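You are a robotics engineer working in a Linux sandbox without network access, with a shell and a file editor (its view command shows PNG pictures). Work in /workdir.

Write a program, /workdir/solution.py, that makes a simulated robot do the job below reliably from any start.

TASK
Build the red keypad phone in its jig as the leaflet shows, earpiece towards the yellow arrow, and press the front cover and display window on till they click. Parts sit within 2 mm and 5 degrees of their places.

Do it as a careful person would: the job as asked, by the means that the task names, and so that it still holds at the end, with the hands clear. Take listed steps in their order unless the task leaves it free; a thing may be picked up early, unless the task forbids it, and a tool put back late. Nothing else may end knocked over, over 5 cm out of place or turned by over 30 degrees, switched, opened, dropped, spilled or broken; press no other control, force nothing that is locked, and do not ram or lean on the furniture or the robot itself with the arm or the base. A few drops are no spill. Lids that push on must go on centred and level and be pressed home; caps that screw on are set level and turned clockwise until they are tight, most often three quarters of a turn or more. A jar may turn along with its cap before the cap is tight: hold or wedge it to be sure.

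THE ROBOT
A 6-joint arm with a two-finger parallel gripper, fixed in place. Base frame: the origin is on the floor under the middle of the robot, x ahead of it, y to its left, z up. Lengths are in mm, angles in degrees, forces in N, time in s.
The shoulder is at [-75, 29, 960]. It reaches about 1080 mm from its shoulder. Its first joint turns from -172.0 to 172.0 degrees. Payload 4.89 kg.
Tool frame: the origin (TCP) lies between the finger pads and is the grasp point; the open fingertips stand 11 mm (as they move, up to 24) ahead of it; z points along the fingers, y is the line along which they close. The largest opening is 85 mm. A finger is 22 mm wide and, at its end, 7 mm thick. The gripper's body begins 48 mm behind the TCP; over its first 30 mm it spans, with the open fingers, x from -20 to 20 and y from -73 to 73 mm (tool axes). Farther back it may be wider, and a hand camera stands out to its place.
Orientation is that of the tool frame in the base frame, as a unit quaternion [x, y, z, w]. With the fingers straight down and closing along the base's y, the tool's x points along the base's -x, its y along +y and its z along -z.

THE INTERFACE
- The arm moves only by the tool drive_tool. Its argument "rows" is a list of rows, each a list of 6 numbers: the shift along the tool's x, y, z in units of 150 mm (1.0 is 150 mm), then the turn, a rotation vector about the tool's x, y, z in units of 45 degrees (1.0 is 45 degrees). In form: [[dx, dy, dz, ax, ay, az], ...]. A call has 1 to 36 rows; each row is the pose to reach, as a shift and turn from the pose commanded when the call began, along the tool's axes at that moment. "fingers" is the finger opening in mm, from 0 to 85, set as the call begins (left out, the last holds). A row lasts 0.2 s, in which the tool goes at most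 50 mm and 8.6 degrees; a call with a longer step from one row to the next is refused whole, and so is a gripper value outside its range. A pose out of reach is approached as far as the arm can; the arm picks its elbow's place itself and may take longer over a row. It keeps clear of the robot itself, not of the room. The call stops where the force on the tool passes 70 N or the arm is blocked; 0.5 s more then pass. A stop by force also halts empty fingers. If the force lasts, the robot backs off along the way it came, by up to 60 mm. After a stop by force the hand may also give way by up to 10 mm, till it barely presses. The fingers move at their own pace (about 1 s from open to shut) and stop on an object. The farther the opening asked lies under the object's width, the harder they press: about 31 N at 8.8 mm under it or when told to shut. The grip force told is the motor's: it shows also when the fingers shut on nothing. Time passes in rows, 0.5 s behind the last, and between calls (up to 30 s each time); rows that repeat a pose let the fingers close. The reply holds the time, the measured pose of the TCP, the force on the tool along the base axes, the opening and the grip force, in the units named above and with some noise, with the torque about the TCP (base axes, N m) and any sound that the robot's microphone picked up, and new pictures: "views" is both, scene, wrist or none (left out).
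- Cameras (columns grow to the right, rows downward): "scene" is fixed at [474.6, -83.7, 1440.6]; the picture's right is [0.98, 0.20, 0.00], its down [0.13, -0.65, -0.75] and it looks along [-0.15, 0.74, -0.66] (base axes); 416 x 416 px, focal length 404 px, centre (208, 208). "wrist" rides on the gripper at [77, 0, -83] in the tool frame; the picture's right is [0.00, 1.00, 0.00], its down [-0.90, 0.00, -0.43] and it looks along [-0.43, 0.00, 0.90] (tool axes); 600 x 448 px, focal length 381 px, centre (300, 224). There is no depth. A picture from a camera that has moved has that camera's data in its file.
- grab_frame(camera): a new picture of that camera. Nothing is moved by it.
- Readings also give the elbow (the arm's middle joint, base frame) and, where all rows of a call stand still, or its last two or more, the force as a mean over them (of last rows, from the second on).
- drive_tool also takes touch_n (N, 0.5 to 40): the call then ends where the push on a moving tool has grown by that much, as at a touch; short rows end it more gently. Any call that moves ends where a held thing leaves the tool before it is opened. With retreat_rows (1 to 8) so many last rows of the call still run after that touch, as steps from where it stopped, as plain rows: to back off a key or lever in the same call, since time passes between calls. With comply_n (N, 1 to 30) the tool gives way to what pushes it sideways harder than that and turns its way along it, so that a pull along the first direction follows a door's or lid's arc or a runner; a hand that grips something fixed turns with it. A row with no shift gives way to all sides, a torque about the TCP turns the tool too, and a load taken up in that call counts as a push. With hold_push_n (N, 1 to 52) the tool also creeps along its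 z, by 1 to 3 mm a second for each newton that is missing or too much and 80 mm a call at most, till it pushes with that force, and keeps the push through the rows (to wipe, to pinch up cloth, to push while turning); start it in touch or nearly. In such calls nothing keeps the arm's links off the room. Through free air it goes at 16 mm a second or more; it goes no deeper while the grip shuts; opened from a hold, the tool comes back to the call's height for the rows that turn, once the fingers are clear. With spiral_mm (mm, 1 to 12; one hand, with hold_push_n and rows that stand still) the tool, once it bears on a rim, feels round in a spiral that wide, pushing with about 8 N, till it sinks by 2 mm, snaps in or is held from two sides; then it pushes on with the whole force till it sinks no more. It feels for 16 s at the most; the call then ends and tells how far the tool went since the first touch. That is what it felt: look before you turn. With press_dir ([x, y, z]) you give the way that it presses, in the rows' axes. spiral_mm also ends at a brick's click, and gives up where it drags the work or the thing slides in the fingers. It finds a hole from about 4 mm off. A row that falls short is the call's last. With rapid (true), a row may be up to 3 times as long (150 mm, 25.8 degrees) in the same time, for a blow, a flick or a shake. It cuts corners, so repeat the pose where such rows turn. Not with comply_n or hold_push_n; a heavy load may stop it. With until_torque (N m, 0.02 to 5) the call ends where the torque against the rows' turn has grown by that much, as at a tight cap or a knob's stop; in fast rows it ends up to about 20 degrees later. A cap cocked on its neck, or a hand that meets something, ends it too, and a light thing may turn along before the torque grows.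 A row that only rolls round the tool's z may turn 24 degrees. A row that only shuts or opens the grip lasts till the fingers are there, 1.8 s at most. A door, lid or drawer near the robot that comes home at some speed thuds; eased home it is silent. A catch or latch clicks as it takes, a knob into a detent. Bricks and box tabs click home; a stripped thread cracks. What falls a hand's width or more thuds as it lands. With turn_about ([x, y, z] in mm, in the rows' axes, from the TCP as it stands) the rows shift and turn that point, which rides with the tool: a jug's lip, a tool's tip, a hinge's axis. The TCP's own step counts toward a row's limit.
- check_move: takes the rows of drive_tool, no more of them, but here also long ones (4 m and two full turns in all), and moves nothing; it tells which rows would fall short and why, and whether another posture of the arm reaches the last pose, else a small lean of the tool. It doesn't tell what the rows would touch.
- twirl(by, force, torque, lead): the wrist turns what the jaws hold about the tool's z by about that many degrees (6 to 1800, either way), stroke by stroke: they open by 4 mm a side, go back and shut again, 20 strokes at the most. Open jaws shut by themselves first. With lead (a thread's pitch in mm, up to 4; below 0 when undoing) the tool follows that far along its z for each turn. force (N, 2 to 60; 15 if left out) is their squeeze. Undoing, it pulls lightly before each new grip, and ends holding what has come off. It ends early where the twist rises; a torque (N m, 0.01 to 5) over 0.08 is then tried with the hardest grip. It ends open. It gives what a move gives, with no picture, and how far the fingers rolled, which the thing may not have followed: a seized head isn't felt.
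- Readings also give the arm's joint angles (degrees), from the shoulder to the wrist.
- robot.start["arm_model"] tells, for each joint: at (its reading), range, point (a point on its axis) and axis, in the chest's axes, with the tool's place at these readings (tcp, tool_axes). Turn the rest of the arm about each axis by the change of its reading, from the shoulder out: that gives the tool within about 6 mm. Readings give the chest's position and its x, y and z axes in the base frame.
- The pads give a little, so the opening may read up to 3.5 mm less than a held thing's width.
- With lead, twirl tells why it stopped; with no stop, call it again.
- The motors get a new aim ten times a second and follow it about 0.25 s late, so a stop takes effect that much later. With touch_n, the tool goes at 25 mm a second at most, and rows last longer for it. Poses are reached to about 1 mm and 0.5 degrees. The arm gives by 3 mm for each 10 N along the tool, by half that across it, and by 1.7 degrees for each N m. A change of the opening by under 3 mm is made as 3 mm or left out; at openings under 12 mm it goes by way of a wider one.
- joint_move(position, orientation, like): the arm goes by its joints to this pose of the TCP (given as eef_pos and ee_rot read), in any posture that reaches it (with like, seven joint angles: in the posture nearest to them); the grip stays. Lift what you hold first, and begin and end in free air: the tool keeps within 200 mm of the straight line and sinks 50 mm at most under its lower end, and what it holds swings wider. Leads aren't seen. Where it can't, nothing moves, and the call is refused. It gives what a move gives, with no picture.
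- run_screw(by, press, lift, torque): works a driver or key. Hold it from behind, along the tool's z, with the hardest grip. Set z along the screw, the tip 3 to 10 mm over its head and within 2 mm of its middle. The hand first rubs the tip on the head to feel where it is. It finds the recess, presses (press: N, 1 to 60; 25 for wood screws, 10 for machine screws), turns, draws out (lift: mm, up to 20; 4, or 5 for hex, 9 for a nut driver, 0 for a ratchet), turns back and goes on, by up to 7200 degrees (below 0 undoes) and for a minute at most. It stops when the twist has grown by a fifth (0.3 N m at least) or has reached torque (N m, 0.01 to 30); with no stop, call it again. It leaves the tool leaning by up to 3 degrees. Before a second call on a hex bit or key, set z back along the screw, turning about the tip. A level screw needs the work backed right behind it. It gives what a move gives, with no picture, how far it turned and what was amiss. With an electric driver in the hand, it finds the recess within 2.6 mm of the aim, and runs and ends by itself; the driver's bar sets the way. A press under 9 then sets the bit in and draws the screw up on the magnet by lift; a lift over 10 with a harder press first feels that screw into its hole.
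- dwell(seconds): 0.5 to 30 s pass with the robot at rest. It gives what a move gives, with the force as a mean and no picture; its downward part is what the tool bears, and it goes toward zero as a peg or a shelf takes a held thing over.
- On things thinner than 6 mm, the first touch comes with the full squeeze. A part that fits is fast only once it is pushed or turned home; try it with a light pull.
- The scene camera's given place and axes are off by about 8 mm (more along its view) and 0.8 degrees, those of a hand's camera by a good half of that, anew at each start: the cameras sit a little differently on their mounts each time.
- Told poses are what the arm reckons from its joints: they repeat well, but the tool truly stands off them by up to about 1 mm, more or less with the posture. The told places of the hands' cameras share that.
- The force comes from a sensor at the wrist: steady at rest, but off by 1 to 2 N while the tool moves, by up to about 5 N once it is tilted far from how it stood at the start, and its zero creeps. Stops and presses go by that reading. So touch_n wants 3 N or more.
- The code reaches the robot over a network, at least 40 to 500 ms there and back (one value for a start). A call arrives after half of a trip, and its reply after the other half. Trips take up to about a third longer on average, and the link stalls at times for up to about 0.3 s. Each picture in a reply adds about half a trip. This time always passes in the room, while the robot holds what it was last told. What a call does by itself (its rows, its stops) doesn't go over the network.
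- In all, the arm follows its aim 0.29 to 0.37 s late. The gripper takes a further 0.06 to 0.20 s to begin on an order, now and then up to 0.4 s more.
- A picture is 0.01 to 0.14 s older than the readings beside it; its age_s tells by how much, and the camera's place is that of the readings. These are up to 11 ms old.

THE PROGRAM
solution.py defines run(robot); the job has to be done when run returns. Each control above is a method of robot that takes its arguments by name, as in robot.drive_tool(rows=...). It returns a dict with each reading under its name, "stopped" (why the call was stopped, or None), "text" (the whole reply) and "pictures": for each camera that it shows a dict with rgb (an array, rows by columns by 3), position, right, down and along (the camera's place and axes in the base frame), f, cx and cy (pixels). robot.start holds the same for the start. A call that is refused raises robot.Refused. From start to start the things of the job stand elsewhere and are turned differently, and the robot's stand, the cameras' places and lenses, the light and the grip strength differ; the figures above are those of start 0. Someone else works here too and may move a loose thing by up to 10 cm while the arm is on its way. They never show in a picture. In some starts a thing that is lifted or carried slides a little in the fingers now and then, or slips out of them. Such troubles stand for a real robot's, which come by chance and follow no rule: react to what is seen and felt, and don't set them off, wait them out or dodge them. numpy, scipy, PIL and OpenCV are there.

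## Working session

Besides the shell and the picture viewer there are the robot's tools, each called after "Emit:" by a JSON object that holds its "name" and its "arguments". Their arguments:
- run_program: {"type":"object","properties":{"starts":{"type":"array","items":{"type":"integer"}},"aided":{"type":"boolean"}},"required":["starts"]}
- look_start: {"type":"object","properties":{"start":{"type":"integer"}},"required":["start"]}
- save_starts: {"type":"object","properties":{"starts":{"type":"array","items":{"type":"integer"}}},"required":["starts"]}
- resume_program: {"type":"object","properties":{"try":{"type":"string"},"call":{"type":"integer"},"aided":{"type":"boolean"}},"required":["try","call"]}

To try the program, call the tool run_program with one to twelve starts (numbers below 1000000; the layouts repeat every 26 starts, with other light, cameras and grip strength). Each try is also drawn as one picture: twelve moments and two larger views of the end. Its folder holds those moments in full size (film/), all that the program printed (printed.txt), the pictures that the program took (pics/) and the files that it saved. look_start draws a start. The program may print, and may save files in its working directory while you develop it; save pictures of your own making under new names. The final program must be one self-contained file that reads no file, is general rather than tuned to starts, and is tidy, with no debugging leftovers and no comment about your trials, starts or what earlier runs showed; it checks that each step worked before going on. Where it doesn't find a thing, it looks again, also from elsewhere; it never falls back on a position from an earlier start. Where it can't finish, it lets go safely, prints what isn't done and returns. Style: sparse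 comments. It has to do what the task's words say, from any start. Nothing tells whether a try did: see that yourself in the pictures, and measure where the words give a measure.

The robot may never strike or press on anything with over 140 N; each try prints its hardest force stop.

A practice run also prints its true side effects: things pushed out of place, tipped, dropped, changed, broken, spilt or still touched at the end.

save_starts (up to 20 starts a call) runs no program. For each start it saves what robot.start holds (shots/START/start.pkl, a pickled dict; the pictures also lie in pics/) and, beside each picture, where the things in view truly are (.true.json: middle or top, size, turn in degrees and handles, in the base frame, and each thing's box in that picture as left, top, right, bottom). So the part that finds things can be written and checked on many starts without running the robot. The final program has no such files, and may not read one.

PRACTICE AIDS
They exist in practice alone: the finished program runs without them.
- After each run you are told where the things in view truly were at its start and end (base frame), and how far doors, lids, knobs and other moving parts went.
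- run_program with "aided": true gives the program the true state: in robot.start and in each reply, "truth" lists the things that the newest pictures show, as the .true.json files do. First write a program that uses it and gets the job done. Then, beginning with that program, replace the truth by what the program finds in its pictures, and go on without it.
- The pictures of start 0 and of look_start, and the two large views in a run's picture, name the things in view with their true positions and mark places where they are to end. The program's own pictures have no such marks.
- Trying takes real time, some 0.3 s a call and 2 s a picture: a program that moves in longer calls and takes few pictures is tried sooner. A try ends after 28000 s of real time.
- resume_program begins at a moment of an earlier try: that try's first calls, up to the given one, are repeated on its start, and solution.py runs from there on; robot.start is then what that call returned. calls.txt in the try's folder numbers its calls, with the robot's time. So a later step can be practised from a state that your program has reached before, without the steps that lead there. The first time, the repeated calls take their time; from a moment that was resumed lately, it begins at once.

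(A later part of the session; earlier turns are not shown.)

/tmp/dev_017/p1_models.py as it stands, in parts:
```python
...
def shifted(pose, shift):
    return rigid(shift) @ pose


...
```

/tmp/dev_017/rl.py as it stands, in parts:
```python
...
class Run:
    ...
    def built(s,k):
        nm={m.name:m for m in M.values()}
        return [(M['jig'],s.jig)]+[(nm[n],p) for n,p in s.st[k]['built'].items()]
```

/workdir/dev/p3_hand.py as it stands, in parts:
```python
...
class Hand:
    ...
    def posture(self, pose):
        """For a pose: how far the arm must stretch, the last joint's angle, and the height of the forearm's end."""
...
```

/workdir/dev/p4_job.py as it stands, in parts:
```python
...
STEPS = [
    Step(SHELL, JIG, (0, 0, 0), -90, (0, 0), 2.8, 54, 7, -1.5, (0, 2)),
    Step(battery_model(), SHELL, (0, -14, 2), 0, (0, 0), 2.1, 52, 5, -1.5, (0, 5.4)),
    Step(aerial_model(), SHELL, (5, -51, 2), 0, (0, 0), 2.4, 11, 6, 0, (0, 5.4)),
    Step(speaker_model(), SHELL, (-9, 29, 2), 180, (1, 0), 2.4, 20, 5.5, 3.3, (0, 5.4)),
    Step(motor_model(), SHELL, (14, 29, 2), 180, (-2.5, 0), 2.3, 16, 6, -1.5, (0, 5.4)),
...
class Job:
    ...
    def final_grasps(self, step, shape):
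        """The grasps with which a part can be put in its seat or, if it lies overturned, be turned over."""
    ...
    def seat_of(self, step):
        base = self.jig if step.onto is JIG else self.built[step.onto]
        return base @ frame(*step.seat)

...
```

```bash
cd /workdir; sed -n 1,330p dev/p4_job.py
```

```text
# --------------------------------------------------------------------- job

JIG, SHELL, BOARD, COVER, WINDOW = jig_model(), shell_model(), board_model(), cover_model(), window_model()
TABLE, TRAY, STAND = -12.0, -7.0, 0.0
SURE = 0.38
TURN_FROM, TURN_TO = 52, -26
USUAL_VIEWS = ((-240, -60), (0, -150), (230, -60))
WIDER_VIEWS = ((330, -20), (250, -190), (80, -250), (0, 0), (-130, -250), (-320, -190), (-330, -20))

# onto, seat: the thing that takes the part, and where on it.  turn, aside, tip: the tool's yaw on the
# part, its offset, and the fingertips' height over the part's bottom.  span: the width gripped.
# hover, release: the part's height over its seat when it is lined up, and the lowest that it is taken to.
# touch: the opening and the height at which the fingertips may bear on it.
Step = namedtuple('Step', 'model onto seat turn aside tip span hover release touch')
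STEPS = [
    Step(SHELL, JIG, (0, 0, 0), -90, (0, 0), 2.8, 54, 7, -1.5, (0, 2)),
    Step(battery_model(), SHELL, (0, -14, 2), 0, (0, 0), 2.1, 52, 5, -1.5, (0, 5.4)),
    Step(aerial_model(), SHELL, (5, -51, 2), 0, (0, 0), 2.4, 11, 6, 0, (0, 5.4)),
    Step(speaker_model(), SHELL, (-9, 29, 2), 180, (1, 0), 2.4, 20, 5.5, 3.3, (0, 5.4)),
    Step(motor_model(), SHELL, (14, 29, 2), 180, (-2.5, 0), 2.3, 16, 6, -1.5, (0, 5.4)),
    Step(BOARD, SHELL, (0, 0, 8), -90, (0, 0), -1.5, 48, 7, -1.5, (0, 4.2)),
    Step(display_model(), BOARD, (0, 23.5, 1.5), -90, (0, 0), 0.7, 38, 5, -1.5, (0, 4.4)),
    Step(earpiece_model(), BOARD, (2.1, 52.4, 1.5), -90, (0, 3.8), 0.9, 16, 5.5, -1.5, (0, 4.1)),
    Step(keys_model(), BOARD, (0, -23.5, 1.5), -90, (0, 0), 3.2, 38.8, 5, -1.5, None),
    Step(COVER, SHELL, (0, 0, 8), -90, (0, 0), 3.5, 54, 8, -1.5, (42, 8.7)),
    Step(WINDOW, COVER, (0, 23.5, 7), -90, (0, 0), 0.1, 40, 4.5, -1.5, (26, 3)),
]
OVERTURNED = {step.model: [overturned_model(step.model, colour, roll) for roll in (0, 90, 45)]
              for step, colour in zip(STEPS, (None, None, 'orange', 'dark', 'blue', None, None, 'silver')) if colour}
Grasp = namedtuple('Grasp', 'tool span lean final')


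def middle(model, pose):
    return place(pose, (0, 0, model.size[2] / 2))


def level(pose, z=None):
    return frame(*pose[:2, 3], pose[2, 3] if z is None else z, yaw_of(pose))


def nearest_alike(model, pose, yaw):
    """Of the poses in which a symmetric part looks the same, the one nearest to a yaw."""
    turn = wrap(yaw - yaw_of(pose))
    return pose @ frame(yaw=round(turn / model.period) * model.period if model.period else turn)


def tool_on_part(turn, aside, tip, span, lean=0.0):
    """The tool's pose on a part; a leaning finger grips with its lowest corner."""
    towards_corner = np.sign(lean) * np.interp(abs(lean), (4, 12, 30, 45), (0, 7, 8, 11))
    tool = tool_pose((*aside, 0), turn, lean) @ rigid((towards_corner, 0, -finger_reach(span)))
    low = min(place(tool, (x, 0, finger_reach(span)))[2] for x in (-11, 11))
    return shifted(tool, (0, 0, tip - low))


def grasp_at(turn, aside, tip, span, lean, final):
    return Grasp(tool_on_part(turn, aside, tip, span, lean), span, lean, final)


def quality(seen):
    return seen.support * min(seen.colour, 0.75) * min(1.0, seen.seen / 0.5)


class Job:
    def __init__(self, robot):
        self.robot = robot
        self.hand = Hand(robot)
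        self.jig = None
        self.built = {}
        self.survey, self.before, self.changes, self.origins = [], [], [], []
        self.held, self.clearness = np.eye(4), 0.0
        self.last, self.spot = None, None

    # ---- looking

    def aim_at(self, point, yaw, distance, lean=0.0, roll=0.0, aside=0.0):
        tool = tool_pose((0, 0, 0), yaw, lean, roll)
        tool = shifted(tool, point - place(tool @ CAMERA_ON_TOOL, (aside, 0, distance)))
        return self.hand.within_reach(tool, point)

    def go(self, goal, **options):
        """Travels to a pose, over everything that lies on the table."""
        start = self.hand.aim
        goals = [goal]
        if self.jig is not None and norm(goal[:2, 3] - start[:2, 3]) > 25:
            top = self.jig[2, 3] + 85
            goals = [self.hand.within_reach(shifted(p, (0, 0, top - p[2, 3])))
                     for p in (start, goal) if p[2, 3] < top - 1] + goals
        self.hand.travel(*goals, **options)

    def look_at(self, *where, **how):
        self.go(self.aim_at(*where, **how), fingers=85)
        return self.hand.look()

    def facing(self, point):
        """The tool's yaw that puts the camera on the robot's side of a point."""
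        x, y = (self.hand.base - point)[:2]
        return np.degrees(np.arctan2(y, x))

    def look_down(self, point, distance=300, turn=0):
        return self.look_at(point, self.facing(point) + turn, distance)

    def jig_guesses(self):
        picture = self.robot.start['pictures']['scene']
        for _ in range(2):
            found = [(score, pose) for z in (700, 760, 820) for score, pose in search(JIG, View(picture), z, 2)
                     if norm(pose[:2, 3] - self.hand.base[:2]) < 1100]
            log('scene', [round(s, 2) for s, _ in found])  #D
            yield from distinct(found, 120)[:3]
            picture = self.robot.grab_frame(camera='scene')['pictures']['scene']

    def find_jig(self):
        for guess in self.jig_guesses():
            view = self.look_down(guess[:3, 3], 330)
            _, pose = seek(JIG, view, guess[2, 3] + np.arange(-96, 97, 12), around=guess[:3, 3], radius=150)
            seen = fit(JIG, guess if pose is None else pose, [view], FREE, reach=5)
            ways = [seen.pose, seen.pose @ frame(yaw=180)]
            yellow = [likeness(view.sample(view.project(place(p, (0, 76, 1.5)))[None, None]), 'yellow').item()
                      for p in ways]
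            log('jig', fs(seen), 'arrow', yellow)  #D
            if seen.support > 0.45 and seen.colour > 0.45 and max(yellow) > 2 * min(yellow):
                self.jig = level(ways[int(np.argmax(yellow))])
                if self.measure_jig(view):
                    return
        raise Trouble('the jig was not found')

    def sight_jig(self, view):
        """The jig as one view shows it, wherever the camera's offset has put it."""
        found = [pose for _, pose in search(JIG, view, self.jig[2, 3], 1, self.jig[:3, 3], 35)]
        starts = [self.jig] + [pose @ frame(yaw=180 * (pose[:2, 0] @ self.jig[:2, 0] < 0)) for pose in found]
        return max((fit(JIG, start, [view], FREE, reach=7) for start in starts), key=lambda seen: seen.support)

    def measure_jig(self, far):
        """Feels the jig's height and looks at it from all sides, which also tells how the camera sits."""
        hand, yaw = self.hand, self.facing(self.jig[:3, 3])
        views = [far, self.look_at(self.jig[:3, 3], yaw, 170)]
        self.jig = level(self.sight_jig(views[1]).pose)
        centre = self.jig[:3, 3]
        self.go(tool_pose(centre + (0, 0, finger_reach(20) + 26), yaw_of(self.jig) - 90), fingers=20, rest=3)
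        if not hand.lower(52):
            raise Trouble('the jig is not where it was seen')
        height = hand.pose[2, 3] - finger_reach(hand.opening)
        hand.rise(30)
        for turn, lean, roll in ((-80, 0, 0), (-80, 22, 0), (0, 10, -20), (0, -18, 0), (0, 10, 20),
                                 (80, 22, 0), (80, 0, 0)):
            views.append(self.look_at(centre, yaw + turn, 185, lean, roll))
        for _ in range(2):
            sightings = [(view, self.sight_jig(view)) for view in views]
            log('   ', np.array([f.support for _, f in sightings]))  #D
            best = max(seen.support for _, seen in sightings)
            sightings = [(view, seen) for view, seen in sightings if seen.support > 0.8 * best]
            hand.mount, self.jig, error = calibrate(sightings, height)
            log('mount', twist(hand.mount), ps(self.jig), error, 'touch', height)  #D
            if len(sightings) > 6 and error < 2:
                hand.table = self.jig[2, 3] + TABLE
                return True
            for view in views:
                view.camera = view.told @ hand.mount
        return False

    def things(self, but=None):
        return [(JIG, self.jig)] + [(m, p) for m, p in self.built.items() if m is not but]

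    def on_jig(self, pose, margin=0):
        return (np.abs(place(inverse(self.jig), pose[:3, 3])[:2]) < JIG.size[:2] / 2 + margin).all()

    def registered(self, view, others):
        """The view, moved so that the jig shows just where it is known to be."""
        seen = fit(JIG, self.jig, [view], (1.5, 1.5, 0.3, 0.05, 0.05, 0.2), self.things()[1:] + others, 1.5)
        if seen.support < 0.55: log('    reg', twist(inverse(self.jig) @ seen.pose), '%.2f' % seen.support)  #D
        if seen.support > 0.35:
            view.camera, view.tool = (self.jig @ inverse(seen.pose) @ p for p in (view.camera, view.tool))
        return view

    def follow(self, base, views, others):
        """Keeps up with a part that has shifted within its play."""
        if base in self.built:
            seen = fit(base, self.built[base], views, (0.5, 0.5, 0.05, 0.02, 0.02, 0.4), self.things(base) + others, 1)
            log('    base', twist(inverse(self.built[base]) @ seen.pose), 's%.2f c%.2f v%.2f' % seen[1:4])  #D
            if seen.support > 0.45 and seen.seen > 0.15:
                self.built[base] = seen.pose

    # ---- finding a part

    def look_round(self, places, turn=0):
        return [self.look_down(place(self.jig, (x, y, TRAY)), turn=turn) for x, y in places]

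    def on_table(self, pose):
        """Whether a pose lies in the work area before the leaflet."""
        x, y, _ = place(inverse(self.jig), pose[:3, 3])
        return abs(x) < 480 and -360 < y < 115

    def vacated(self, pose, within):
        return any(norm(pose[:2, 3] - origin[:2, 3]) < within for origin in self.origins)

    def hits(self, model, views, heights=(TABLE, STAND), **where):
        found = [(score, pose) for view in views for z in heights
                 for score, pose in search(model, view, self.jig[2, 3] + z, 3, **where)
                 if score > 0.2 and self.on_table(pose) and (self.last is not None or not self.on_jig(pose))]
        found.sort(key=lambda hit: -hit[0])  #D
        log('  hits', [(round(s, 2), place(inverse(self.jig), p[:3, 3]).round().tolist()) for s, p in found[:5]])  #D
        return distinct(found, 20)

    def traces(self):
        """The places where the table has changed since the part was first looked for."""
        self.changes = [(view, change_map(old, view, self.jig[2, 3] + TRAY))
                        for old, view in zip(self.before, self.survey)]
        found = []
        for view, change in self.changes:
            smooth = cv2.GaussianBlur(change, (0, 0), 3)
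            peaks = np.argwhere((smooth == cv2.dilate(smooth, np.ones((15, 15)))) & (smooth > 1))[:, ::-1]
            found += [(smooth[y, x], frame(*view.ground([(x, y)], self.jig[2, 3])[0], yaw_of(self.jig)))
                      for x, y in peaks[view.inside(peaks, 6)]]
        log('  traces', [(round(float(s), 1), place(inverse(self.jig), p[:3, 3]).round().tolist()) for s, p in sorted(found, key=lambda h: -h[0])[:6]])  #D
        return list(filter(self.on_table, distinct(found, 20)))

    def guesses(self, model, afresh):
        """Places to look for a part: where it was, then near there, then all over the table."""
        if afresh or not self.survey:
            self.survey = self.look_round(USUAL_VIEWS)
        known = [] if self.last is None else [self.last]
        if afresh or not known:
            found = self.hits(model, self.survey, (TABLE, TRAY) if model in (SHELL, COVER) else (STAND,))
            known = [pose for pose in found if not self.vacated(pose, 15)][:1] + known
        yield from known
        for pose in known:
            yield from self.hits(model, [self.look_down(pose[:3, 3], 290)], around=pose[:3, 3], radius=160)[:3]
        self.survey = self.look_round(USUAL_VIEWS)
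        yield from self.traces()[:5]
        yield from self.hits(model, self.survey)[:4]
        yield from self.hits(model, self.look_round(WIDER_VIEWS, 25))[:5]

    def is_new(self, shape, pose):
        """Whether a plain shape lies where the part was set down, or where something other than its stand is new."""
        if self.staged(pose):
            return True
        if self.vacated(pose, 5) and pose[2, 3] < self.jig[2, 3] + STAND - 1.5:
            return False
        return any(view.sample(view.project(place(pose, shape.spots))[None], change).mean() > 1.3
                   for view, change in self.changes)

    def staged(self, pose):
        return self.spot is not None and norm(pose[:3, 3] - self.spot[:3, 3]) < 35

    def merit(self, shape, seen):
        if seen.support < 0.4 or seen.colour < 0.4:
            return min(quality(seen), 0.2)
        if shape.roll is None:
            return quality(seen)
        doubt = 0.03 + 0.003 * tilt_of(seen.pose) + 0.001 * (shape.roll % 90)
        return quality(seen) - doubt if self.is_new(shape, seen.pose) else 0.0

    def best_fit(self, shape, guess, views, others):
        """The shape's best fit near a guess, with its merit."""
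        def laid(pose):
            slack = (30, 30, 4, 6, 6, 30) if shape.roll is None else (30, 30, 2, 1, 1, 30)
            seen = fit(shape, pose, views, slack, others, 3 + shape.size.max() / 30)
            return self.merit(shape, seen), seen.pose

        def best(fits):
            return max(fits, key=lambda scored: scored[0])

        heights = self.jig[2, 3] + np.array((TABLE, TRAY, STAND) + ((5, 10, 16) if others else ()))
        fits = [laid(guess)]
        for z in sorted(heights, key=lambda z: abs(z - guess[2, 3])):
            fits += [laid(pose) for _, pose in search(shape, views[0], z, 1 + 2 * (shape.roll is not None),
                                                      guess[:3, 3], 30)]
            if best(fits)[0] > SURE:
                break
        else:
            start = best(fits)[1]
            fits += [laid(start @ turned_about(middle(shape, np.eye(4)), (*tilt, 0)))
                     for tilt in np.r_[disc(12, sides=4), disc(24, sides=8)]]
        pose = best(fits)[1]
        return best(fits + [laid(pose), laid(pose @ frame(yaw=shape.period / 2))])

    def inspect(self, step, guess):
        """The shape that the part shows and its pose, from two close views of a place; None if it is not there."""
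        model, others = step.model, []
        guess = nearest_alike(model, guess, yaw_of(self.jig))
        near = self.on_jig(guess, 15)
        yaw = yaw_of(self.jig) - 90 if near else yaw_of(guess) + step.turn
        if abs(wrap(yaw - self.facing(guess[:3, 3]))) > 100:
            yaw += 180
        distance = max(160 + 0.3 * model.size.max(), 0 if near else 188 + self.jig[2, 3] - guess[2, 3])
        views = [self.look_at(middle(model, guess), yaw, distance, aside=aside) for aside in (-42, 42)]
        if near:
            views = [self.registered(view, [(model, guess)]) for view in views]
            self.follow(step.onto, views, [(model, guess)])
            others = self.things()
        fits = {model: self.best_fit(model, guess, views, others)}
        if fits[model][0] < SURE and (self.changes or self.staged(guess)):
            fits.update({shape: self.best_fit(shape, guess, views, others) for shape in OVERTURNED.get(model, ())})
        shape = max(fits, key=lambda shape: fits[shape][0])
        merit, pose = fits[shape]
        log('  inspect', ps(pose), 'q%.2f' % merit, place(inverse(self.jig), pose[:3, 3]), shape.roll, np.array([m for m, _ in fits.values()]))  #D
        if merit < 0.25:
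            return None
        z = min(self.jig[2, 3] + np.array([TABLE, TRAY, STAND]), key=lambda z: abs(z - pose[2, 3]))
        if not near and abs(z - pose[2, 3]) < 1.6 and np.radians(tilt_of(pose)) * shape.size[:2].min() < 1.2:
            pose = fit(shape, level(pose, 0.6 * z + 0.4 * pose[2, 3]), views, (3, 3, 0.02, 0.05, 0.05, 3), reach=1).pose
        return shape, nearest_alike(shape, pose, yaw_of(self.jig if shape is model or self.spot is None else self.spot))

    def locate(self, step, afresh):
        for guess in self.guesses(step.model, afresh):
            found = self.inspect(step, guess)
            if found:
                if self.last is None:
                    self.origins.append(found[1])
                self.last = found[1]
                return found
        return None, None

    # ---- taking

    def can_take(self, pose, grasp):
        return all(self.hand.reaches(shifted(pose @ grasp.tool, (0, 0, z))) for z in (0, 25))

    def obstruction(self, pose, grasp):
        """How far the jig and what is built stand up into the fingers' way."""
        tips = [(x, s * (grasp.span / 2 + y), finger_reach(grasp.span))
                for x in np.linspace(-11, 11, 12) for s in (-1, 1) for y in (0.5, 2, 3.5, 5, 6.5, 8, 9.5)]
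        depth = 0.0
        for model, where in self.things():
            points = place(inverse(where) @ pose @ grasp.tool, tips)
            for normals, limits in model.blocks:
                under = (points @ normals[:-2].T < limits[:-2]).all(1)
                depth = max(depth, (limits[-2] - points[under, 2]).max(initial=0))
        return depth

    def final_grasps(self, step, shape):
```

```bash
cd /workdir; sed -n 330,610p dev/p4_job.py; cat dev/dbg.py; cat dev/ev.sh dev/ev2.sh dev/resume.sh
```

```text
    def final_grasps(self, step, shape):
        """The grasps with which a part can be put in its seat or, if it lies overturned, be turned over."""
        if shape is not step.model:
            return [grasp_at(90, (0, 0), 0.9, shape.size[0], TURN_FROM, True)]
        backs = (0, 12, 24) if shape.size[1] > 100 else (0,)
        grasps = [grasp_at(step.turn, np.add(step.aside, (0, -back)), step.tip - 0.1 * abs(lean), step.span, lean, True)
                  for lean in (0, -2, 2, -4, 4, -5, -6, -8) for back in backs]
        grasps = [grasp for grasp in grasps if self.can_take(self.seat_of(step), grasp)]
        if not grasps:
            raise Trouble('its seat is out of reach')
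        return [grasp for grasp in grasps if abs(grasp.lean) <= max(4, abs(grasps[0].lean))]

    def grasps(self, step, shape, pose):
        """One grasp within reach for each way of taking a part, the best first."""
        upright = shape is step.model
        ways = [self.final_grasps(step, shape)] if upright or self.staged(pose) else []
        usual = step.turn if upright else 90
        tip = max(min(step.tip, 1.0), shape.size[2] / 2 - 2.5)
        for along, across in product((0, -1, 1), (usual, usual + 90)):
            span = step.span if upright and across == usual else shape.size[int(across % 180 == 0)]
            aside = along * np.maximum(0.3 * shape.size[:2], 7) * np.abs(frame(yaw=across)[:2, 0])
            if span < 60:
                ways.append([grasp_at(turn, aside, tip, span, lean, False)
                             for lean in sorted(range(-36, 37, 2), key=abs) for turn in (across, across + 180)])
        found = [next((grasp for grasp in way if self.can_take(pose, grasp)), None) for way in ways]
        return sorted(filter(None, found), key=lambda grasp: self.obstruction(pose, grasp) // 1.5)

    def fit_held(self, model, view, others, shift, turn, reach):
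        """Fits the held part, with its slack given along and about the tool's axes."""
        axes = np.abs(self.held[:3, :3].T)
        return fit(model, view.tool @ self.held, [view], np.r_[axes @ shift, axes @ turn], others, reach)

    def take(self, model, pose, grasp, play):
        """Grips and lifts a part, with so much play between the open fingers and it."""
        hand, others = self.hand, self.things() if self.on_jig(pose, 15) else []
        above = (0, 0, 14 + self.obstruction(pose, grasp))
        self.go(shifted(pose @ grasp.tool, above), fingers=grasp.span + play, rest=2)
        seen = fit(model, pose, [hand.look()], (3, 3, 0.05, 0.2, 0.2, 2), others, 2.5)
        log('  before', twist(inverse(pose) @ seen.pose), 's%.2f c%.2f v%.2f' % seen[1:4])  #D
        if seen.support < 0.35 or seen.colour < 0.2:
            raise Trouble('it is no longer where it was seen')
        pose = seen.pose
        goal = pose @ grasp.tool
        hand.travel(shifted(goal, above), rest=0)
        touched = hand.lower(hand.pose[2, 3] - goal[2, 3], pace=2.5)
        for _ in range(0 if touched else 4):
            high = hand.pose[2, 3] - goal[2, 3]
            if -0.85 < high < 0.3:
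                break
            hand.move(shifted(hand.aim, (0, 0, -0.6 * np.sign(high))), rest=1)
        log('  at', touched, 'high', hand.pose[2, 3] - goal[2, 3])  #D
        if hand.pose[2, 3] - goal[2, 3] > 2:
            raise Trouble('something is in the way of the fingers')
        x, _, z, _, pitch, _ = twist(inverse(hand.pose) @ pose @ grasp.tool)
        self.held = rigid((x, 0, z), (0, pitch, 0)) @ inverse(grasp.tool)
        if not hand.grip(grasp.span):
            log('  missed', hand.opening, hand.reading['grip_force'])  #D
            raise Trouble('the fingers missed it')
        view = hand.look()
        self.held = shifted(self.held, (0, 0, (inverse(view.tool) @ pose)[2, 3] - self.held[2, 3]))
        seen = self.fit_held(model, view, others, (2, 0.12, 0.05), (0.2, 0.4, 0.3), 2.5)
        log('  gripped', hand.opening, hand.reading['grip_force'], twist(inverse(view.tool) @ seen.pose @ grasp.tool), 's%.2f c%.2f v%.2f' % seen[1:4])  #D
        self.held, self.clearness = inverse(view.tool) @ seen.pose, seen.support
        hand.rise(8, pace=4, rest=0)

    def carry(self, goal):
        """Brings the held part to a pose, over everything that lies on the table."""
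        hand = self.hand
        top = max(self.jig[2, 3] + 20, goal[2, 3])
        way = [hand.within_reach(shifted(p, (0, 0, max(0, top - p[2, 3]))) @ inverse(self.held), p[:3, 3])
               for p in (hand.aim @ self.held, goal)]
        hand.travel(*way, goal @ inverse(self.held), pace=30)

    def free_spot(self, step, shape, grasp):
        """A bare place on the table before the jig, from which the part can be taken as it has to be held."""
        view = self.look_down(place(self.jig, (0, -180, TABLE)))
        smooth = cv2.GaussianBlur(view.rgb, (0, 0), 1.5)
        grid = np.dstack(np.meshgrid(np.linspace(-1, 1, 25), np.linspace(-1, 1, 25), [0])).reshape(-1, 3)
        table = np.median(view.sample(view.project(place(self.jig, grid * 60 + (0, -190, TABLE)))[None], smooth)[0], 0)

        def clutter(spot):
            points = place(spot, grid * (shape.size / 2 + (22 if shape is step.model else 40)))
            colours = view.sample(view.project(points)[None], smooth)[0]
            off = np.log((colours.clip(0) + 10) / (table + 10))
            odd = (np.ptp(off, axis=1) > 0.2) | (np.abs(off.mean(1)) > 0.45) | ~view.visible(points, [])
            return odd.mean() + norm(spot[:3, 3] - self.jig[:3, 3]) / 1e4

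        final = self.final_grasps(step, shape)[0]
        yaws = (0, 45, -45, 90, -90) if shape is step.model else (50, 65, 80)
        spots = [self.jig @ frame(x, y, TABLE, yaw) for yaw in yaws
                 for y in (-140, -165, -190, -215, -240) for x in (0, -25, 25, -50, 50)]
        spots = [spot for spot in spots if self.can_take(spot, grasp) and self.can_take(spot, final)]
        if not spots:
            raise Trouble('there is no place to set it down')
        self.spot = min(spots, key=clutter)
        log('  spot', twist(inverse(self.jig) @ self.spot), clutter(self.spot))  #D
        return self.spot

    def set_down(self, pose):
        self.carry(shifted(pose, (0, 0, 14)))
        self.hand.lower(20)
        self.last = level(self.hand.pose @ self.held, self.jig[2, 3] + TABLE)
        self.hand.let_go()

    def turn_over(self, shape, pose):
        """Gives the held part nearly a quarter turn, always the same way round, and lets it tip the rest."""
        self.set_down(level(pose) @ turned_about(middle(shape, np.eye(4)), (TURN_TO - TURN_FROM, 0, 0)))

    # ---- putting in

    def seat_of(self, step):
        base = self.jig if step.onto is JIG else self.built[step.onto]
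        return base @ frame(*step.seat)

    def in_hand(self, step):
        """Where the held part is, as seen beside the jig, in the axes of its seat."""
        model, view = step.model, self.hand.look()
        view = self.registered(view, [(model, view.tool @ self.held)])
        seen = self.fit_held(model, view, self.things(), (1.5, 0.1, 0.05), (0.2, 0.4, 0.3), 2.5)
        moved = twist(inverse(view.tool @ self.held) @ seen.pose)  #D
        if norm((seen.pose - view.tool @ self.held)[:3, 3]) > 0.5 or seen.support < self.clearness - 0.1:
            slid = self.fit_held(model, view, self.things(), (0.6, 0.15, 4), (0.3, 4, 0.5), 8)
            log('  slid?', moved, twist(inverse(view.tool @ self.held) @ slid.pose), 's%.2f vs %.2f' % (slid.support, seen.support))  #D
            seen = slid if slid.support > seen.support - 0.03 else seen
            self.held, self.clearness = inverse(view.tool) @ seen.pose, seen.support
        self.follow(step.onto, [view], [(model, seen.pose)])
        log('  held', moved, 's%.2f c%.2f v%.2f' % seen[1:4], 'off', twist(inverse(self.seat_of(step)) @ seen.pose))  #D
        return inverse(self.seat_of(step)) @ seen.pose

    def line_up(self, step):
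        """Steers the held part over its seat; the arm itself moves in steps of about a millimetre."""
        hand = self.hand
        for attempt in range(6):
            pose = self.in_hand(step)
            error = twist(inverse(pose) @ frame(z=step.hover))
            miss = np.hypot(norm(error[:2]), np.radians(error[5]) * step.model.size.max() / 4)
            if miss < 0.4 + 0.08 * attempt and abs(error[2]) < 1.5:
                return
            error *= 1.0 if norm(error[:3]) > 1.5 else 0.6
            hand.move(hand.aim @ self.held @ rigid(error[:3], error[3:]) @ inverse(self.held), pace=5, rest=1)
            hand.resync(2.5, 1.0)

    def put_in(self, step):
        hand = self.hand
        self.carry(shifted(self.seat_of(step), (0, 0, step.hover + 7)))
        for again in (True, True, False):
            self.line_up(step)
            height = (hand.pose @ self.held)[2, 3] - self.seat_of(step)[2, 3]
            hand.lower(height - step.release, 7 if step.span > 53 else 3.5, 1)
            log('  down', hand.reading['ft_force'])  #D
            pose = self.in_hand(step)
            if not again or pose[2, 3] < 1.25 or np.abs(pose[:2, 3]).max() < (0.8 if step.touch else 0.2):
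                break
            hand.rise(max(step.hover - pose[2, 3], 2), pace=3)
        self.last = self.seat_of(step) @ level(pose, 0)
        hand.let_go()

    def feel(self, step, pose):
        """Sets the fingertips on a part; tells how far above its seated height it is."""
        opening, height = step.touch
        lean = self.final_grasps(step, step.model)[0].lean
        top = level(pose, self.seat_of(step)[2, 3]) @ tool_on_part(step.turn, step.aside, height, opening, lean)
        self.go(shifted(top, (0, 0, 10)), fingers=opening, rest=3)
        self.hand.lower(13, pace=1)
        log('  FEEL', self.hand.pose[2, 3] - top[2, 3])  #D
        return self.hand.pose[2, 3] - top[2, 3]

    def nudge(self, step, pose, rise):
        """Slides a part that rides on the rim of its pocket over it, under a light push."""
        hand = self.hand
        start = shifted(hand.aim, (0, 0, -np.clip(rise, 0, 1.6)))
        goal = level(self.seat_of(step), 0) @ inverse(level(pose, 0)) @ start
        ring = [shifted(goal, (x, y, 0)) for x, y in disc(1.5, sides=8)]
        hand.move(start, goal, *ring, ring[0], goal, pace=1, rest=1)
        log('  nudged', hand.pose[2, 3] - start[2, 3], hand.reading['ft_force'])  #D

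    def press(self, step, rise):
        """Pushes on till the catch is heard; tells whether the part went home."""
        hand, start = self.hand, self.hand.pose
        heard = False
        for _ in range(18):
            stopped = hand.move(shifted(hand.aim, (0, 0, -2)), pace=1, rest=2)
            log('  press', rise + hand.pose[2, 3] - start[2, 3], hand.reading['ft_force'], sounds(hand))  #D
            if heard or stopped or hand.reading['ft_force'][2] > 42:
                break
            heard = any(sound in hand.reading['text'] for sound in ('snap', 'click'))
        hand.move(start, pace=5)
        return heard

    def settled(self, step, pose):
        """For a part at its seat: checks that it is home, and helps it if it is not."""
        model, hand = step.model, self.hand
        off = twist(inverse(self.seat_of(step)) @ pose)
        log('  CHECK', off)  #D
        centred = np.abs(off[:2]).max() < 1.3 and abs(off[5]) < min(4, 200 / model.size.max())
        if step.touch is None:
            return centred and off[2] < 1.1 and tilt_of(pose) < 2.4
        rise = self.feel(step, pose)
        if model in (COVER, WINDOW):
            home = centred and -1.2 < rise < 2.4 and self.press(step, rise)
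        else:
            home = centred and -1.5 < rise < 0.8
        if not home:
            self.nudge(step, pose, rise)
        hand.rise(14, pace=7)
        return home

    def shift(self, step, shape, pose, failures):
        """Takes a part and brings it one stage on: into its seat, onto its next side, or to a free spot."""
        grasps = self.grasps(step, shape, pose)
        if not grasps:
            raise Trouble('it is out of reach')
        grasp = grasps[failures // 2 % len(grasps)]
        spot = None if grasp.final else self.free_spot(step, shape, grasp)
        self.take(shape, pose, grasp, 6 if self.on_jig(pose, 15) or failures % 2 else 11)
        if not grasp.final:
            self.set_down(spot)
        elif shape is step.model:
            self.put_in(step)
        else:
            self.turn_over(shape, pose)

    def fit_part(self, step):
        """Brings one part home, from wherever it lies or comes to lie."""
        log('==', step.model.name); dump(self, step)  #D
        self.last, self.spot, self.before, self.changes = None, None, [], []
        if step.model in OVERTURNED:
            self.before = self.survey = self.look_round(USUAL_VIEWS)
        failures = nudges = 0
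        for _ in range(28):
            try:
                shape, pose = self.locate(step, failures % 4 == 3)
                if pose is None:
                    break
                off = twist(inverse(self.seat_of(step)) @ pose)
                if shape is step.model and norm(off[:2]) < 4.5 and abs(off[5]) < 15 and nudges < 3:
                    if self.settled(step, pose):
                        self.built[shape] = level(pose, self.seat_of(step)[2, 3])
                        return
                    nudges += 1
                    if step.touch:
                        continue
                nudges = 0
                self.shift(step, shape, pose, failures)
                failures = 0
            except Trouble as trouble:
                print('%s: %s' % (step.model.name, trouble))
                log('  TROUBLE', ps(self.hand.pose))  #D
                failures = 0 if isinstance(trouble, Slip) else failures + 1
                self.back_off(isinstance(trouble, Slip))
        raise Trouble('the %s could not be fitted' % step.model.name)

    def back_off(self, slipped=False):
        """Sets down whatever is held, and takes the hand up."""
        hand = self.hand
        if hand.holding or slipped:
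            self.last = level(hand.pose @ self.held, self.jig[2, 3])
        if hand.holding:
            hand.holding = False
            hand.lower(80, pace=3)
        hand.let_go()


def run(robot):
    job = Job(robot)
    try:
        job.find_jig()
        for step in STEPS:
            job.fit_part(step)
        print('The phone is built.')
    except (Trouble, robot.Refused) as trouble:
        print('Stopped: %s. Not fitted: %s.' % (trouble, ', '.join(s.model.name for s in STEPS if s.model not in job.built)))
    try:
        if job.hand.holding:
            job.back_off()
        job.hand.rise(110)
    except (Trouble, robot.Refused) as trouble:
        print('The hand could not be taken clear: %s.' % trouble)
import pickle as _pk, time as _time
np.set_printoptions(precision=2, suppress=True, linewidth=220)
def ps(p): return '[%7.2f %7.2f %7.2f | %5.2f %5.2f %7.2f]'%(*p[:3,3],np.degrees(np.arcsin(p[2,1])),-np.degrees(np.arcsin(p[2,0])),yaw_of(p))
def fs(f): return ps(f.pose)+' s%.2f c%.2f v%.2f'%f[1:4]
_N=[0,0]
def log(*a): print('c%d p%d'%tuple(_N),*[('%.2f'%x if isinstance(x,float) else x) for x in a])
def sounds(h): return [l for l in h.reading['text'].split('\n') if not l.startswith(('time_s','eef_pos','ee_rot','ft_force','torque','width','grip_force','joint','elbow','chest','mean force'))]
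class _Count:
    def __init__(s,r): s._r=r; s.start=r.start; s.Refused=r.Refused; s.w=85
    def __getattr__(s,k):
        f=getattr(s._r,k)
        def g(**a):
            out=f(**a);_N[0]+=1
            s.w=out.get('width',s.w)
            if out.get('pictures'): _N[1]+=1; _W.append(s.w)
            t=[l for l in out['text'].split('\n') if 'sound' in l.lower() or 'heard' in l.lower()]
            if t: log('   SOUND',t)
            return out
        return g
_W=[]
_run=run
def run(robot):
    t=_time.process_time()
    try: _run(_Count(robot))
    finally:
        log('cpu',_time.process_time()-t); _pk.dump(_W,open('widths.pkl','wb'))

def dump(job,step):
    if job.robot.start['time_s']>0: return
    _pk.dump(dict(call=_N[0],mount=job.hand.mount,jig=job.jig,built={m.name:p for m,p in job.built.items()},aim=job.hand.aim,
        survey=[{k:(v.astype(np.uint8) if k=='rgb' else v) for k,v in x.__dict__.items() if k!='fingers'} for x in job.survey],
        arm=job.robot.start['arm_model'],chest=job.robot.start['chest position'],reading={k:v for k,v in job.hand.reading.items() if k!='pictures'}),
        open('state%d.pkl'%[s.model.name for s in STEPS].index(step.model.name),'wb'))
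def restore(robot,path):
    st=_pk.load(open(path,'rb'));robot=_Count(robot)
    robot.start={**st['reading'],**robot.start,'arm_model':st['arm'],'chest position':st['chest']}
    job=Job(robot);job.hand.mount=st['mount'];job.jig=st['jig'];job.hand.aim=st['aim'];job.hand.table=job.jig[2,3]+TABLE;job.hand.resync(1.5,.6)
    names={s.model.name:s.model for s in STEPS};job.built={names[k]:p for k,p in st['built'].items()}
    for d in st['survey']:
        v=View.__new__(View);v.__dict__.update(d);v.rgb=v.rgb.astype(np.float32);v.fingers=[finger_model(85)];job.survey.append(v)
    return job
#!/bin/bash
# events of runs
for r in "$@"; do echo "#### $r"; grep -E "==|stop:|SLID|slid|TROUBLE|spot|nudged|missed|^[a-zA-Z ]+:|Stopped|built|reg |Traceback|Error|inspect.*q0\.[012]|  at True" $r/printed.txt | cut -c1-190 | awk '/==/{h=$0;next} {if(h!="")print h; h=""; print}'; done
#!/bin/bash
grep -vE "twin|  base|  held|  at False|  down|press " $1/printed.txt | sed 's/  */ /g; s/\[ /[/g' | cut -c1-150
#!/bin/bash
# dev/resume.sh runs/NNN_startS STEP [exp.py defining go(job,k)]
cd /workdir
cat dev/p[1-9]_*.py dev/dbg.py > solution.py
if [ -n "$3" ]; then cat $3 >> solution.py; else printf 'def go(job,k):\n    for step in STEPS[k:]: job.fit_part(step)\n' >> solution.py; fi
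printf "def run(robot):\n    go(restore(robot,'/workdir/$1/state$2.pkl'),$2)\n" >> solution.py
python -c "import pickle;print('call',pickle.load(open('$1/state$2.pkl','rb'))['call'])"
```

```bash
cd /workdir; ls dev; cat dev/t11.py; ls runs | tail -30
```

```text
ba.py
base.py
build.sh
cal0.pkl
db0.pkl
dbg.py
e1.py
e2.py
e3.py
ev.sh
ev2.sh
geo.py
lib.py
mont.py
old_p4.txt
ortho.py
p1_models.py
p2_vision.py
p3_hand.py
p4_job.py
resume.sh
rl.py
rr.py
sweep.py
t1.py
t10.py
t11.py
t2.py
t3.py
t4.py
t5.py
t6.py
t7.py
t8.py
t9.py
v.py
x1.py
x2.py
x3.py
x4.py
exec(open('/workdir/dev/rl.py').read())
exec(open('/workdir/dev/p3_hand.py').read());exec(open('/workdir/dev/p4_job.py').read())
class R: pass
for s in range(26):
    r=R();r.start=pickle.load(open(f'/workdir/shots/{s}/start.pkl','rb'))
    h=Hand(r)
    sc,pose=max(search(JIG,View(r.start['pictures']['scene']),752,2),key=lambda x:x[0])
    jig=frame(*pose[:3,3],-45)
    out=[];P={JIG:jig}
    for st in STEPS:
        seat=P[st.model]=P[st.onto]@frame(*st.seat)
        t=seat@tool_on_part(st.turn,st.aside,st.tip,st.span)
        out.append(h.posture(shifted(t,(0,0,20)))[0])
    print(s,h.base.round(),pose[:2,3].round(),np.round(out).astype(int))
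012_start0
012_start1
013_start0
014_start0
015_start1
015_start10
015_start2
015_start3
016_start11
016_start3
016_start4
016_start6
016_start8
016_start9
017_start14
017_start19
017_start22
017_start25
017_start4
017_start8
018_start14
019_start14
020_start14
021_start14
022_start12
022_start17
022_start21
022_start5
022_start7
022_start8
```

```bash
cd /workdir; python dev/t11.py; ls shots; cat dev/rl.py; grep -E "mount|==" runs/022_start17/printed.txt | head
```

```text
0 [ 60.   0. 960.] [456. 657.] [660 647 610 691 687 661 684 716 639 661 685]
1 [ 60.  -0. 960.] [535. 735.] [769 756 719 800 796 770 793 825 748 770 794]
2 [ 60.   0. 960.] [389. 785.] [745 732 697 776 769 746 768 798 725 746 769]
3 [ 60.   0. 960.] [421. 696.] [677 664 628 708 702 678 701 732 656 678 702]
4 [ 60.   0. 960.] [507. 623.] [660 646 609 691 688 660 684 717 638 661 685]
5 [ 60.   0. 960.] [527. 658.] [700 686 649 731 728 701 724 757 678 701 725]
6 [ 60.  -0. 960.] [430. 637.] [629 616 579 660 655 630 653 685 608 630 654]
7 [ 60.   0. 960.] [475. 671.] [682 668 632 713 709 683 706 738 661 683 707]
8 [ 60.   0. 960.] [537. 714.] [752 738 701 782 779 752 776 808 730 753 776]
9 [ 60.  -0. 960.] [491. 714.] [727 714 677 758 754 728 752 783 706 728 752]
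10 [ 60.   0. 960.] [429. 638.] [630 616 580 661 656 630 654 686 609 631 655]
11 [ 60.   0. 960.] [464. 660.] [667 653 616 698 693 667 691 723 645 668 692]
12 [ 60.   0. 960.] [436. 763.] [744 731 694 775 769 745 768 798 723 745 768]
13 [ 60.  -0. 960.] [531. 627.] [677 663 626 707 705 677 701 734 655 678 702]
14 [ 60.  -0. 960.] [475. 705.] [712 698 661 743 738 712 736 767 690 713 736]
15 [ 60.   0. 960.] [410. 655.] [635 622 585 666 661 636 659 690 614 636 660]
16 [ 60.  -0. 960.] [498. 704.] [722 709 672 753 749 723 747 778 701 723 747]
17 [ 60.  -0. 960.] [510. 755.] [772 759 722 803 799 773 796 828 751 773 797]
18 [ 60.   0. 960.] [495. 704.] [721 707 670 752 747 721 745 777 699 722 746]
19 [ 60.   0. 960.] [441. 727.] [714 701 664 745 739 714 738 769 693 715 738]
20 [ 60.  -0. 960.] [357. 731.] [682 669 633 713 705 682 705 735 662 683 705]
21 [ 60.   0. 960.] [396. 812.] [772 759 723 803 795 772 795 825 751 773 795]
22 [ 60.   0. 960.] [332. 755.] [695 683 648 726 718 696 718 748 676 697 719]
23 [ 60.   0. 960.] [376. 698.] [658 645 609 689 683 659 682 712 638 659 682]
24 [ 60.   0. 960.] [428. 720.] [702 689 652 733 727 702 725 756 681 703 726]
25 [ 60.   0. 960.] [532. 704.] [741 727 690 771 768 741 765 797 719 742 765]
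0
1
10
11
12
13
14
15
16
17
18
19
2
20
21
22
23
24
25
3
4
5
6
7
8
9
exec(open('/workdir/dev/lib.py').read())
import re
class Run:
    def __init__(s,name):
        s.d='/workdir/runs/'+name
        s.f=sorted(glob.glob(s.d+'/pics/*_wrist.png'))
        s.W=pickle.load(open(s.d+'/widths.pkl','rb'))
        s.st={int(re.findall(r'state(\d+)',f)[0]):pickle.load(open(f,'rb')) for f in glob.glob(s.d+'/state*.pkl')}
        s.mount=s.st[0]['mount'];s.jig=s.st[0]['jig']
    def view(s,p):
        j=json.load(open(s.f[p][:-4]+'.json'));j['rgb']=cv2.imread(s.f[p])[...,::-1]
        return View(j,s.mount,s.W[p-1])
    def built(s,k):
        nm={m.name:m for m in M.values()}
        return [(M['jig'],s.jig)]+[(nm[n],p) for n,p in s.st[k]['built'].items()]
c21 p9 mount [  3.55  -1.65 -11.36   0.02  -0.2    0.11] [ 502.41  770.76  752.70 |  0.06  0.02  -45.16] 0.78 touch 752.74
c21 p9 == back shell
c53 p21 == battery
c101 p37 == aerial block
c135 p50 == loudspeaker
```

```bash
cd /workdir; python - <<'E'
import re
p='dev/p4_job.py';s=open(p).read()
s=s.replace("for lean in (0, -2, 2, -4, 4, -5, -6, -8) for back in backs]","for lean in (0, -2, 2, -4, 4, -5, 5, -6, 6, -8, 8, -10, 10) for back in backs]")
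open(p,'w').write(s)
E
cat > dev/t12.py <<'E'
exec(open('/workdir/dev/rl.py').read())
exec(open('/workdir/dev/p3_hand.py').read());exec(open('/workdir/dev/p4_job.py').read())
def log(*a): pass
class R: pass
import sys
for name in sys.argv[1:]:
    st=pickle.load(open(f'/workdir/runs/{name}/state0.pkl','rb'))
    r=R();r.start=pickle.load(open('/workdir/shots/0/start.pkl','rb'))
    job=Job(r);job.jig=st['jig'];job.hand.table=740
    print(name,st['jig'][:3,3].round(1))
    for s in STEPS:
        g=job.final_grasps(s,s.model)
        seat=job.seat_of(s)
        print('  ',s.model.name,[x.lean for x in g],round(job.hand.posture(shifted(seat@g[0].tool,(0,0,25)))[0],1))
        job.built[s.model]=seat
E
python dev/t12.py 022_start17 022_start21 015_start1 022_start8
```

```text
022_start17 [502.4 770.8 752.7]
   back shell [0, 0, 0, -2, -2, -2, 2, 2, 2, -4, -4, -4, 4, 4, 4] 782.6
   battery [0, -2, 2, -4, 4] 769.2
   aerial block [0, -2, 2, -4, 4] 732.5
   loudspeaker [4] 808.6
   shaker motor [0, 2, 4] 808.4
   circuit board [0, 0, 0, -2, -2, -2, 2, 2, 2, -4, -4, -4, 4, 4, 4] 783.1
   display [0, -2, -4] 806.5
   earpiece [-8] 804.5
   key mat [0, -2, 2, -4, 4] 761.2
   front cover [0, 0, 0, -2, -2, -2, 2, 2, 2, -4, -4, -4, 4, 4, 4] 783.5
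   display window [0, -2, -4] 807.0
022_start21 [395.5 806.7 752.9]
   back shell [0, 0, 0, -2, -2, -2, 2, 2, 2, -4, -4, -4, 4, 4, 4] 767.3
   battery [0, -2, 2, -4, 4] 754.5
   aerial block [0, -2, 2, -4, 4] 718.8
   loudspeaker [0, -2, 2, -4, 4] 798.0
   shaker motor [0, -2, 2, -4, 4] 790.8
   circuit board [0, 0, 0, -2, -2, -2, 2, 2, 2, -4, -4, -4, 4, 4, 4] 767.9
   display [0, -2, 2, -4, 4] 790.3
   earpiece [-4] 802.4
   key mat [0, -2, 2, -4, 4] 747.0
   front cover [0, 0, 0, -2, -2, -2, 2, 2, 2, -4, -4, -4, 4, 4, 4] 768.3
   display window [0, -2, 2, -4] 790.9
015_start1 [537.9 735.6 753.1]
   back shell [0, 0, 0, -2, -2, -2, 2, 2, 2, -4, -4, -4, 4, 4, 4] 770.5
   battery [0, -2, 2, -4, 4] 756.9
   aerial block [0, -2, 2, -4, 4] 719.9
   loudspeaker [0, -2, 2, -4, 4] 801.3
   shaker motor [0, -2, 2, -4, 4] 797.4
   circuit board [0, 0, 0, -2, -2, -2, 2, 2, 2, -4, -4, -4, 4, 4, 4] 771.0
   display [0, -2, 2, -4] 794.7
   earpiece [-4] 807.8
   key mat [0, -2, 2, -4, 4] 748.8
   front cover [0, 0, 0, -2, -2, -2, 2, 2, 2, -4, -4, -4, 4, 4, 4] 771.4
   display window [0, -2, 2, -4] 795.2
022_start8 [538.5 734.7 751.2]
   back shell [0, 0, 0, -2, -2, -2, 2, 2, 2, -4, -4, -4, 4, 4, 4] 770.6
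   battery [0, -2, 2, -4, 4] 757.0
   aerial block [0, -2, 2, -4, 4] 720.0
   loudspeaker [0, -2, 2, -4, 4] 801.4
   shaker motor [0, -2, 2, -4, 4] 797.5
   circuit board [0, 0, 0, -2, -2, -2, 2, 2, 2, -4, -4, -4, 4, 4, 4] 771.1
   display [0, -2, 2, -4] 794.8
   earpiece [-4] 807.9
   key mat [0, -2, 2, -4, 4] 748.9
   front cover [0, 0, 0, -2, -2, -2, 2, 2, 2, -4, -4, -4, 4, 4, 4] 771.5
   display window [0, -2, 2, -4] 795.3
```

```bash
cd /workdir; for r in runs/01[5-7]_* runs/022_*; do echo "$r: $(awk '/== aerial/{f=1} /== louds/{f=0} f' $r/printed.txt | grep -E 'gripped|missed|  at |slipped' | sed 's/  */ /g' | cut -d' ' -f3- | tr '\n' '|' | cut -c1-260)"; done
```

```text
runs/015_start1: at False high -0.13|gripped 10.60 18.00 [-0.1 -0.01 -0.03 -0.04 0.18 -0.19] s0.63 c0.26 v0.73|at False high -0.01|gripped 11.00 19.30 [-0.02 -0.04 0.27 -0.22 0.09 0.05] s0.57 c0.12 v0.76|
runs/015_start10: at False high -0.18|gripped 11.20 17.80 [-0.26 -0.07 0.03 -0.02 0.02 0.25] s0.54 c0.05 v0.76|
runs/015_start2: at False high -0.59|gripped 11.20 18.60 [ 0.04 -0.07 -0.06 -0.26 0.12 -0.35] s0.63 c0.19 v0.80|at False high -0.69|gripped 11.20 20.50 [-0.05 0.05 -0.63 0.14 -0.28 0.05] s0.65 c0.08 v0.76|
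runs/015_start3: 
runs/016_start11: at False high -0.01|gripped 11.20 18.00 [0.32 0.03 0. 0. 0.03 0.04] s0.55 c0.21 v0.76|
runs/016_start3: at False high -0.09|gripped 10.80 18.30 [ 0.32 -0.06 0.03 -0.01 0.15 -0.01] s0.50 c0.18 v0.76|
runs/016_start4: 
runs/016_start6: at False high 0.21|gripped 10.80 20.10 [-0.1 -0.07 0.32 -0.02 -0.18 0.04] s0.59 c0.10 v0.76|
runs/016_start8: 
runs/016_start9: at False high -0.21|gripped 11.20 22.70 [ 0.47 0.04 -0.12 0.03 -0.05 -0.11] s0.61 c0.12 v0.76|
runs/017_start14: at False high 0.07|gripped 11.00 18.20 [ 0.2 -0.05 0.83 -0.05 -0.07 0.12] s0.51 c0.15 v0.76|it slipped out of the fingers|
runs/017_start19: at False high -0.33|gripped 11.20 23.20 [ 0.48 -0.03 -0.21 -0.02 -0.11 0.05] s0.63 c0.07 v0.76|
runs/017_start22: at False high -0.07|gripped 10.80 17.50 [-0.01 -0.09 0.21 -0.03 0.11 0.02] s0.53 c0.10 v0.76|
runs/017_start25: at False high 0.26|gripped 10.80 19.00 [ 0.4 -0.02 0.51 -0.01 -0. 0.04] s0.57 c0.28 v0.76|
runs/017_start4: at False high 0.25|gripped 10.80 16.80 [-0.09 -0.03 0.68 -0.01 -0.03 0.04] s0.67 c0.17 v0.74|
runs/017_start8: at False high 0.05|gripped 11.20 18.10 [-0.16 -0.01 -0.02 0. -0.09 0.01] s0.57 c0.23 v0.76|
runs/022_start12: at False high -0.04|gripped 10.80 19.20 [-0.34 -0.07 -0.26 -0.02 -0.01 0.05] s0.65 c0.26 v0.76|
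runs/022_start17: at False high -0.07|gripped 10.80 19.20 [ 0.6 0.02 -0.65 0. 0.2 0.02] s0.56 c0.16 v0.76|
runs/022_start21: at False high 0.07|gripped 10.80 17.50 [ 0.76 -0.02 0.13 0.01 -0.16 0.09] s0.64 c0.32 v0.81|at False high -0.25|gripped 11.20 20.10 [ 0.34 -0.07 0.03 -0.02 0.02 -0. ] s0.63 c0.14 v0.76|
runs/022_start5: at False high -0.16|gripped 11.10 19.00 [ 0.52 -0.05 0.05 -0.02 -0.19 0.02] s0.60 c0.07 v0.76|
runs/022_start7: at False high -0.02|gripped 10.80 18.70 [ 0.06 -0.01 0.18 0. 0.05 -0.02] s0.58 c0.15 v0.76|
runs/022_start8: at False high -0.24|missed 8.00 0.50|the fingers missed it|at False high -0.36|gripped 10.80 17.60 [ 0.19 0.01 -0.18 0.01 0.2 -0.02] s0.60 c0.23 v0.76|
```

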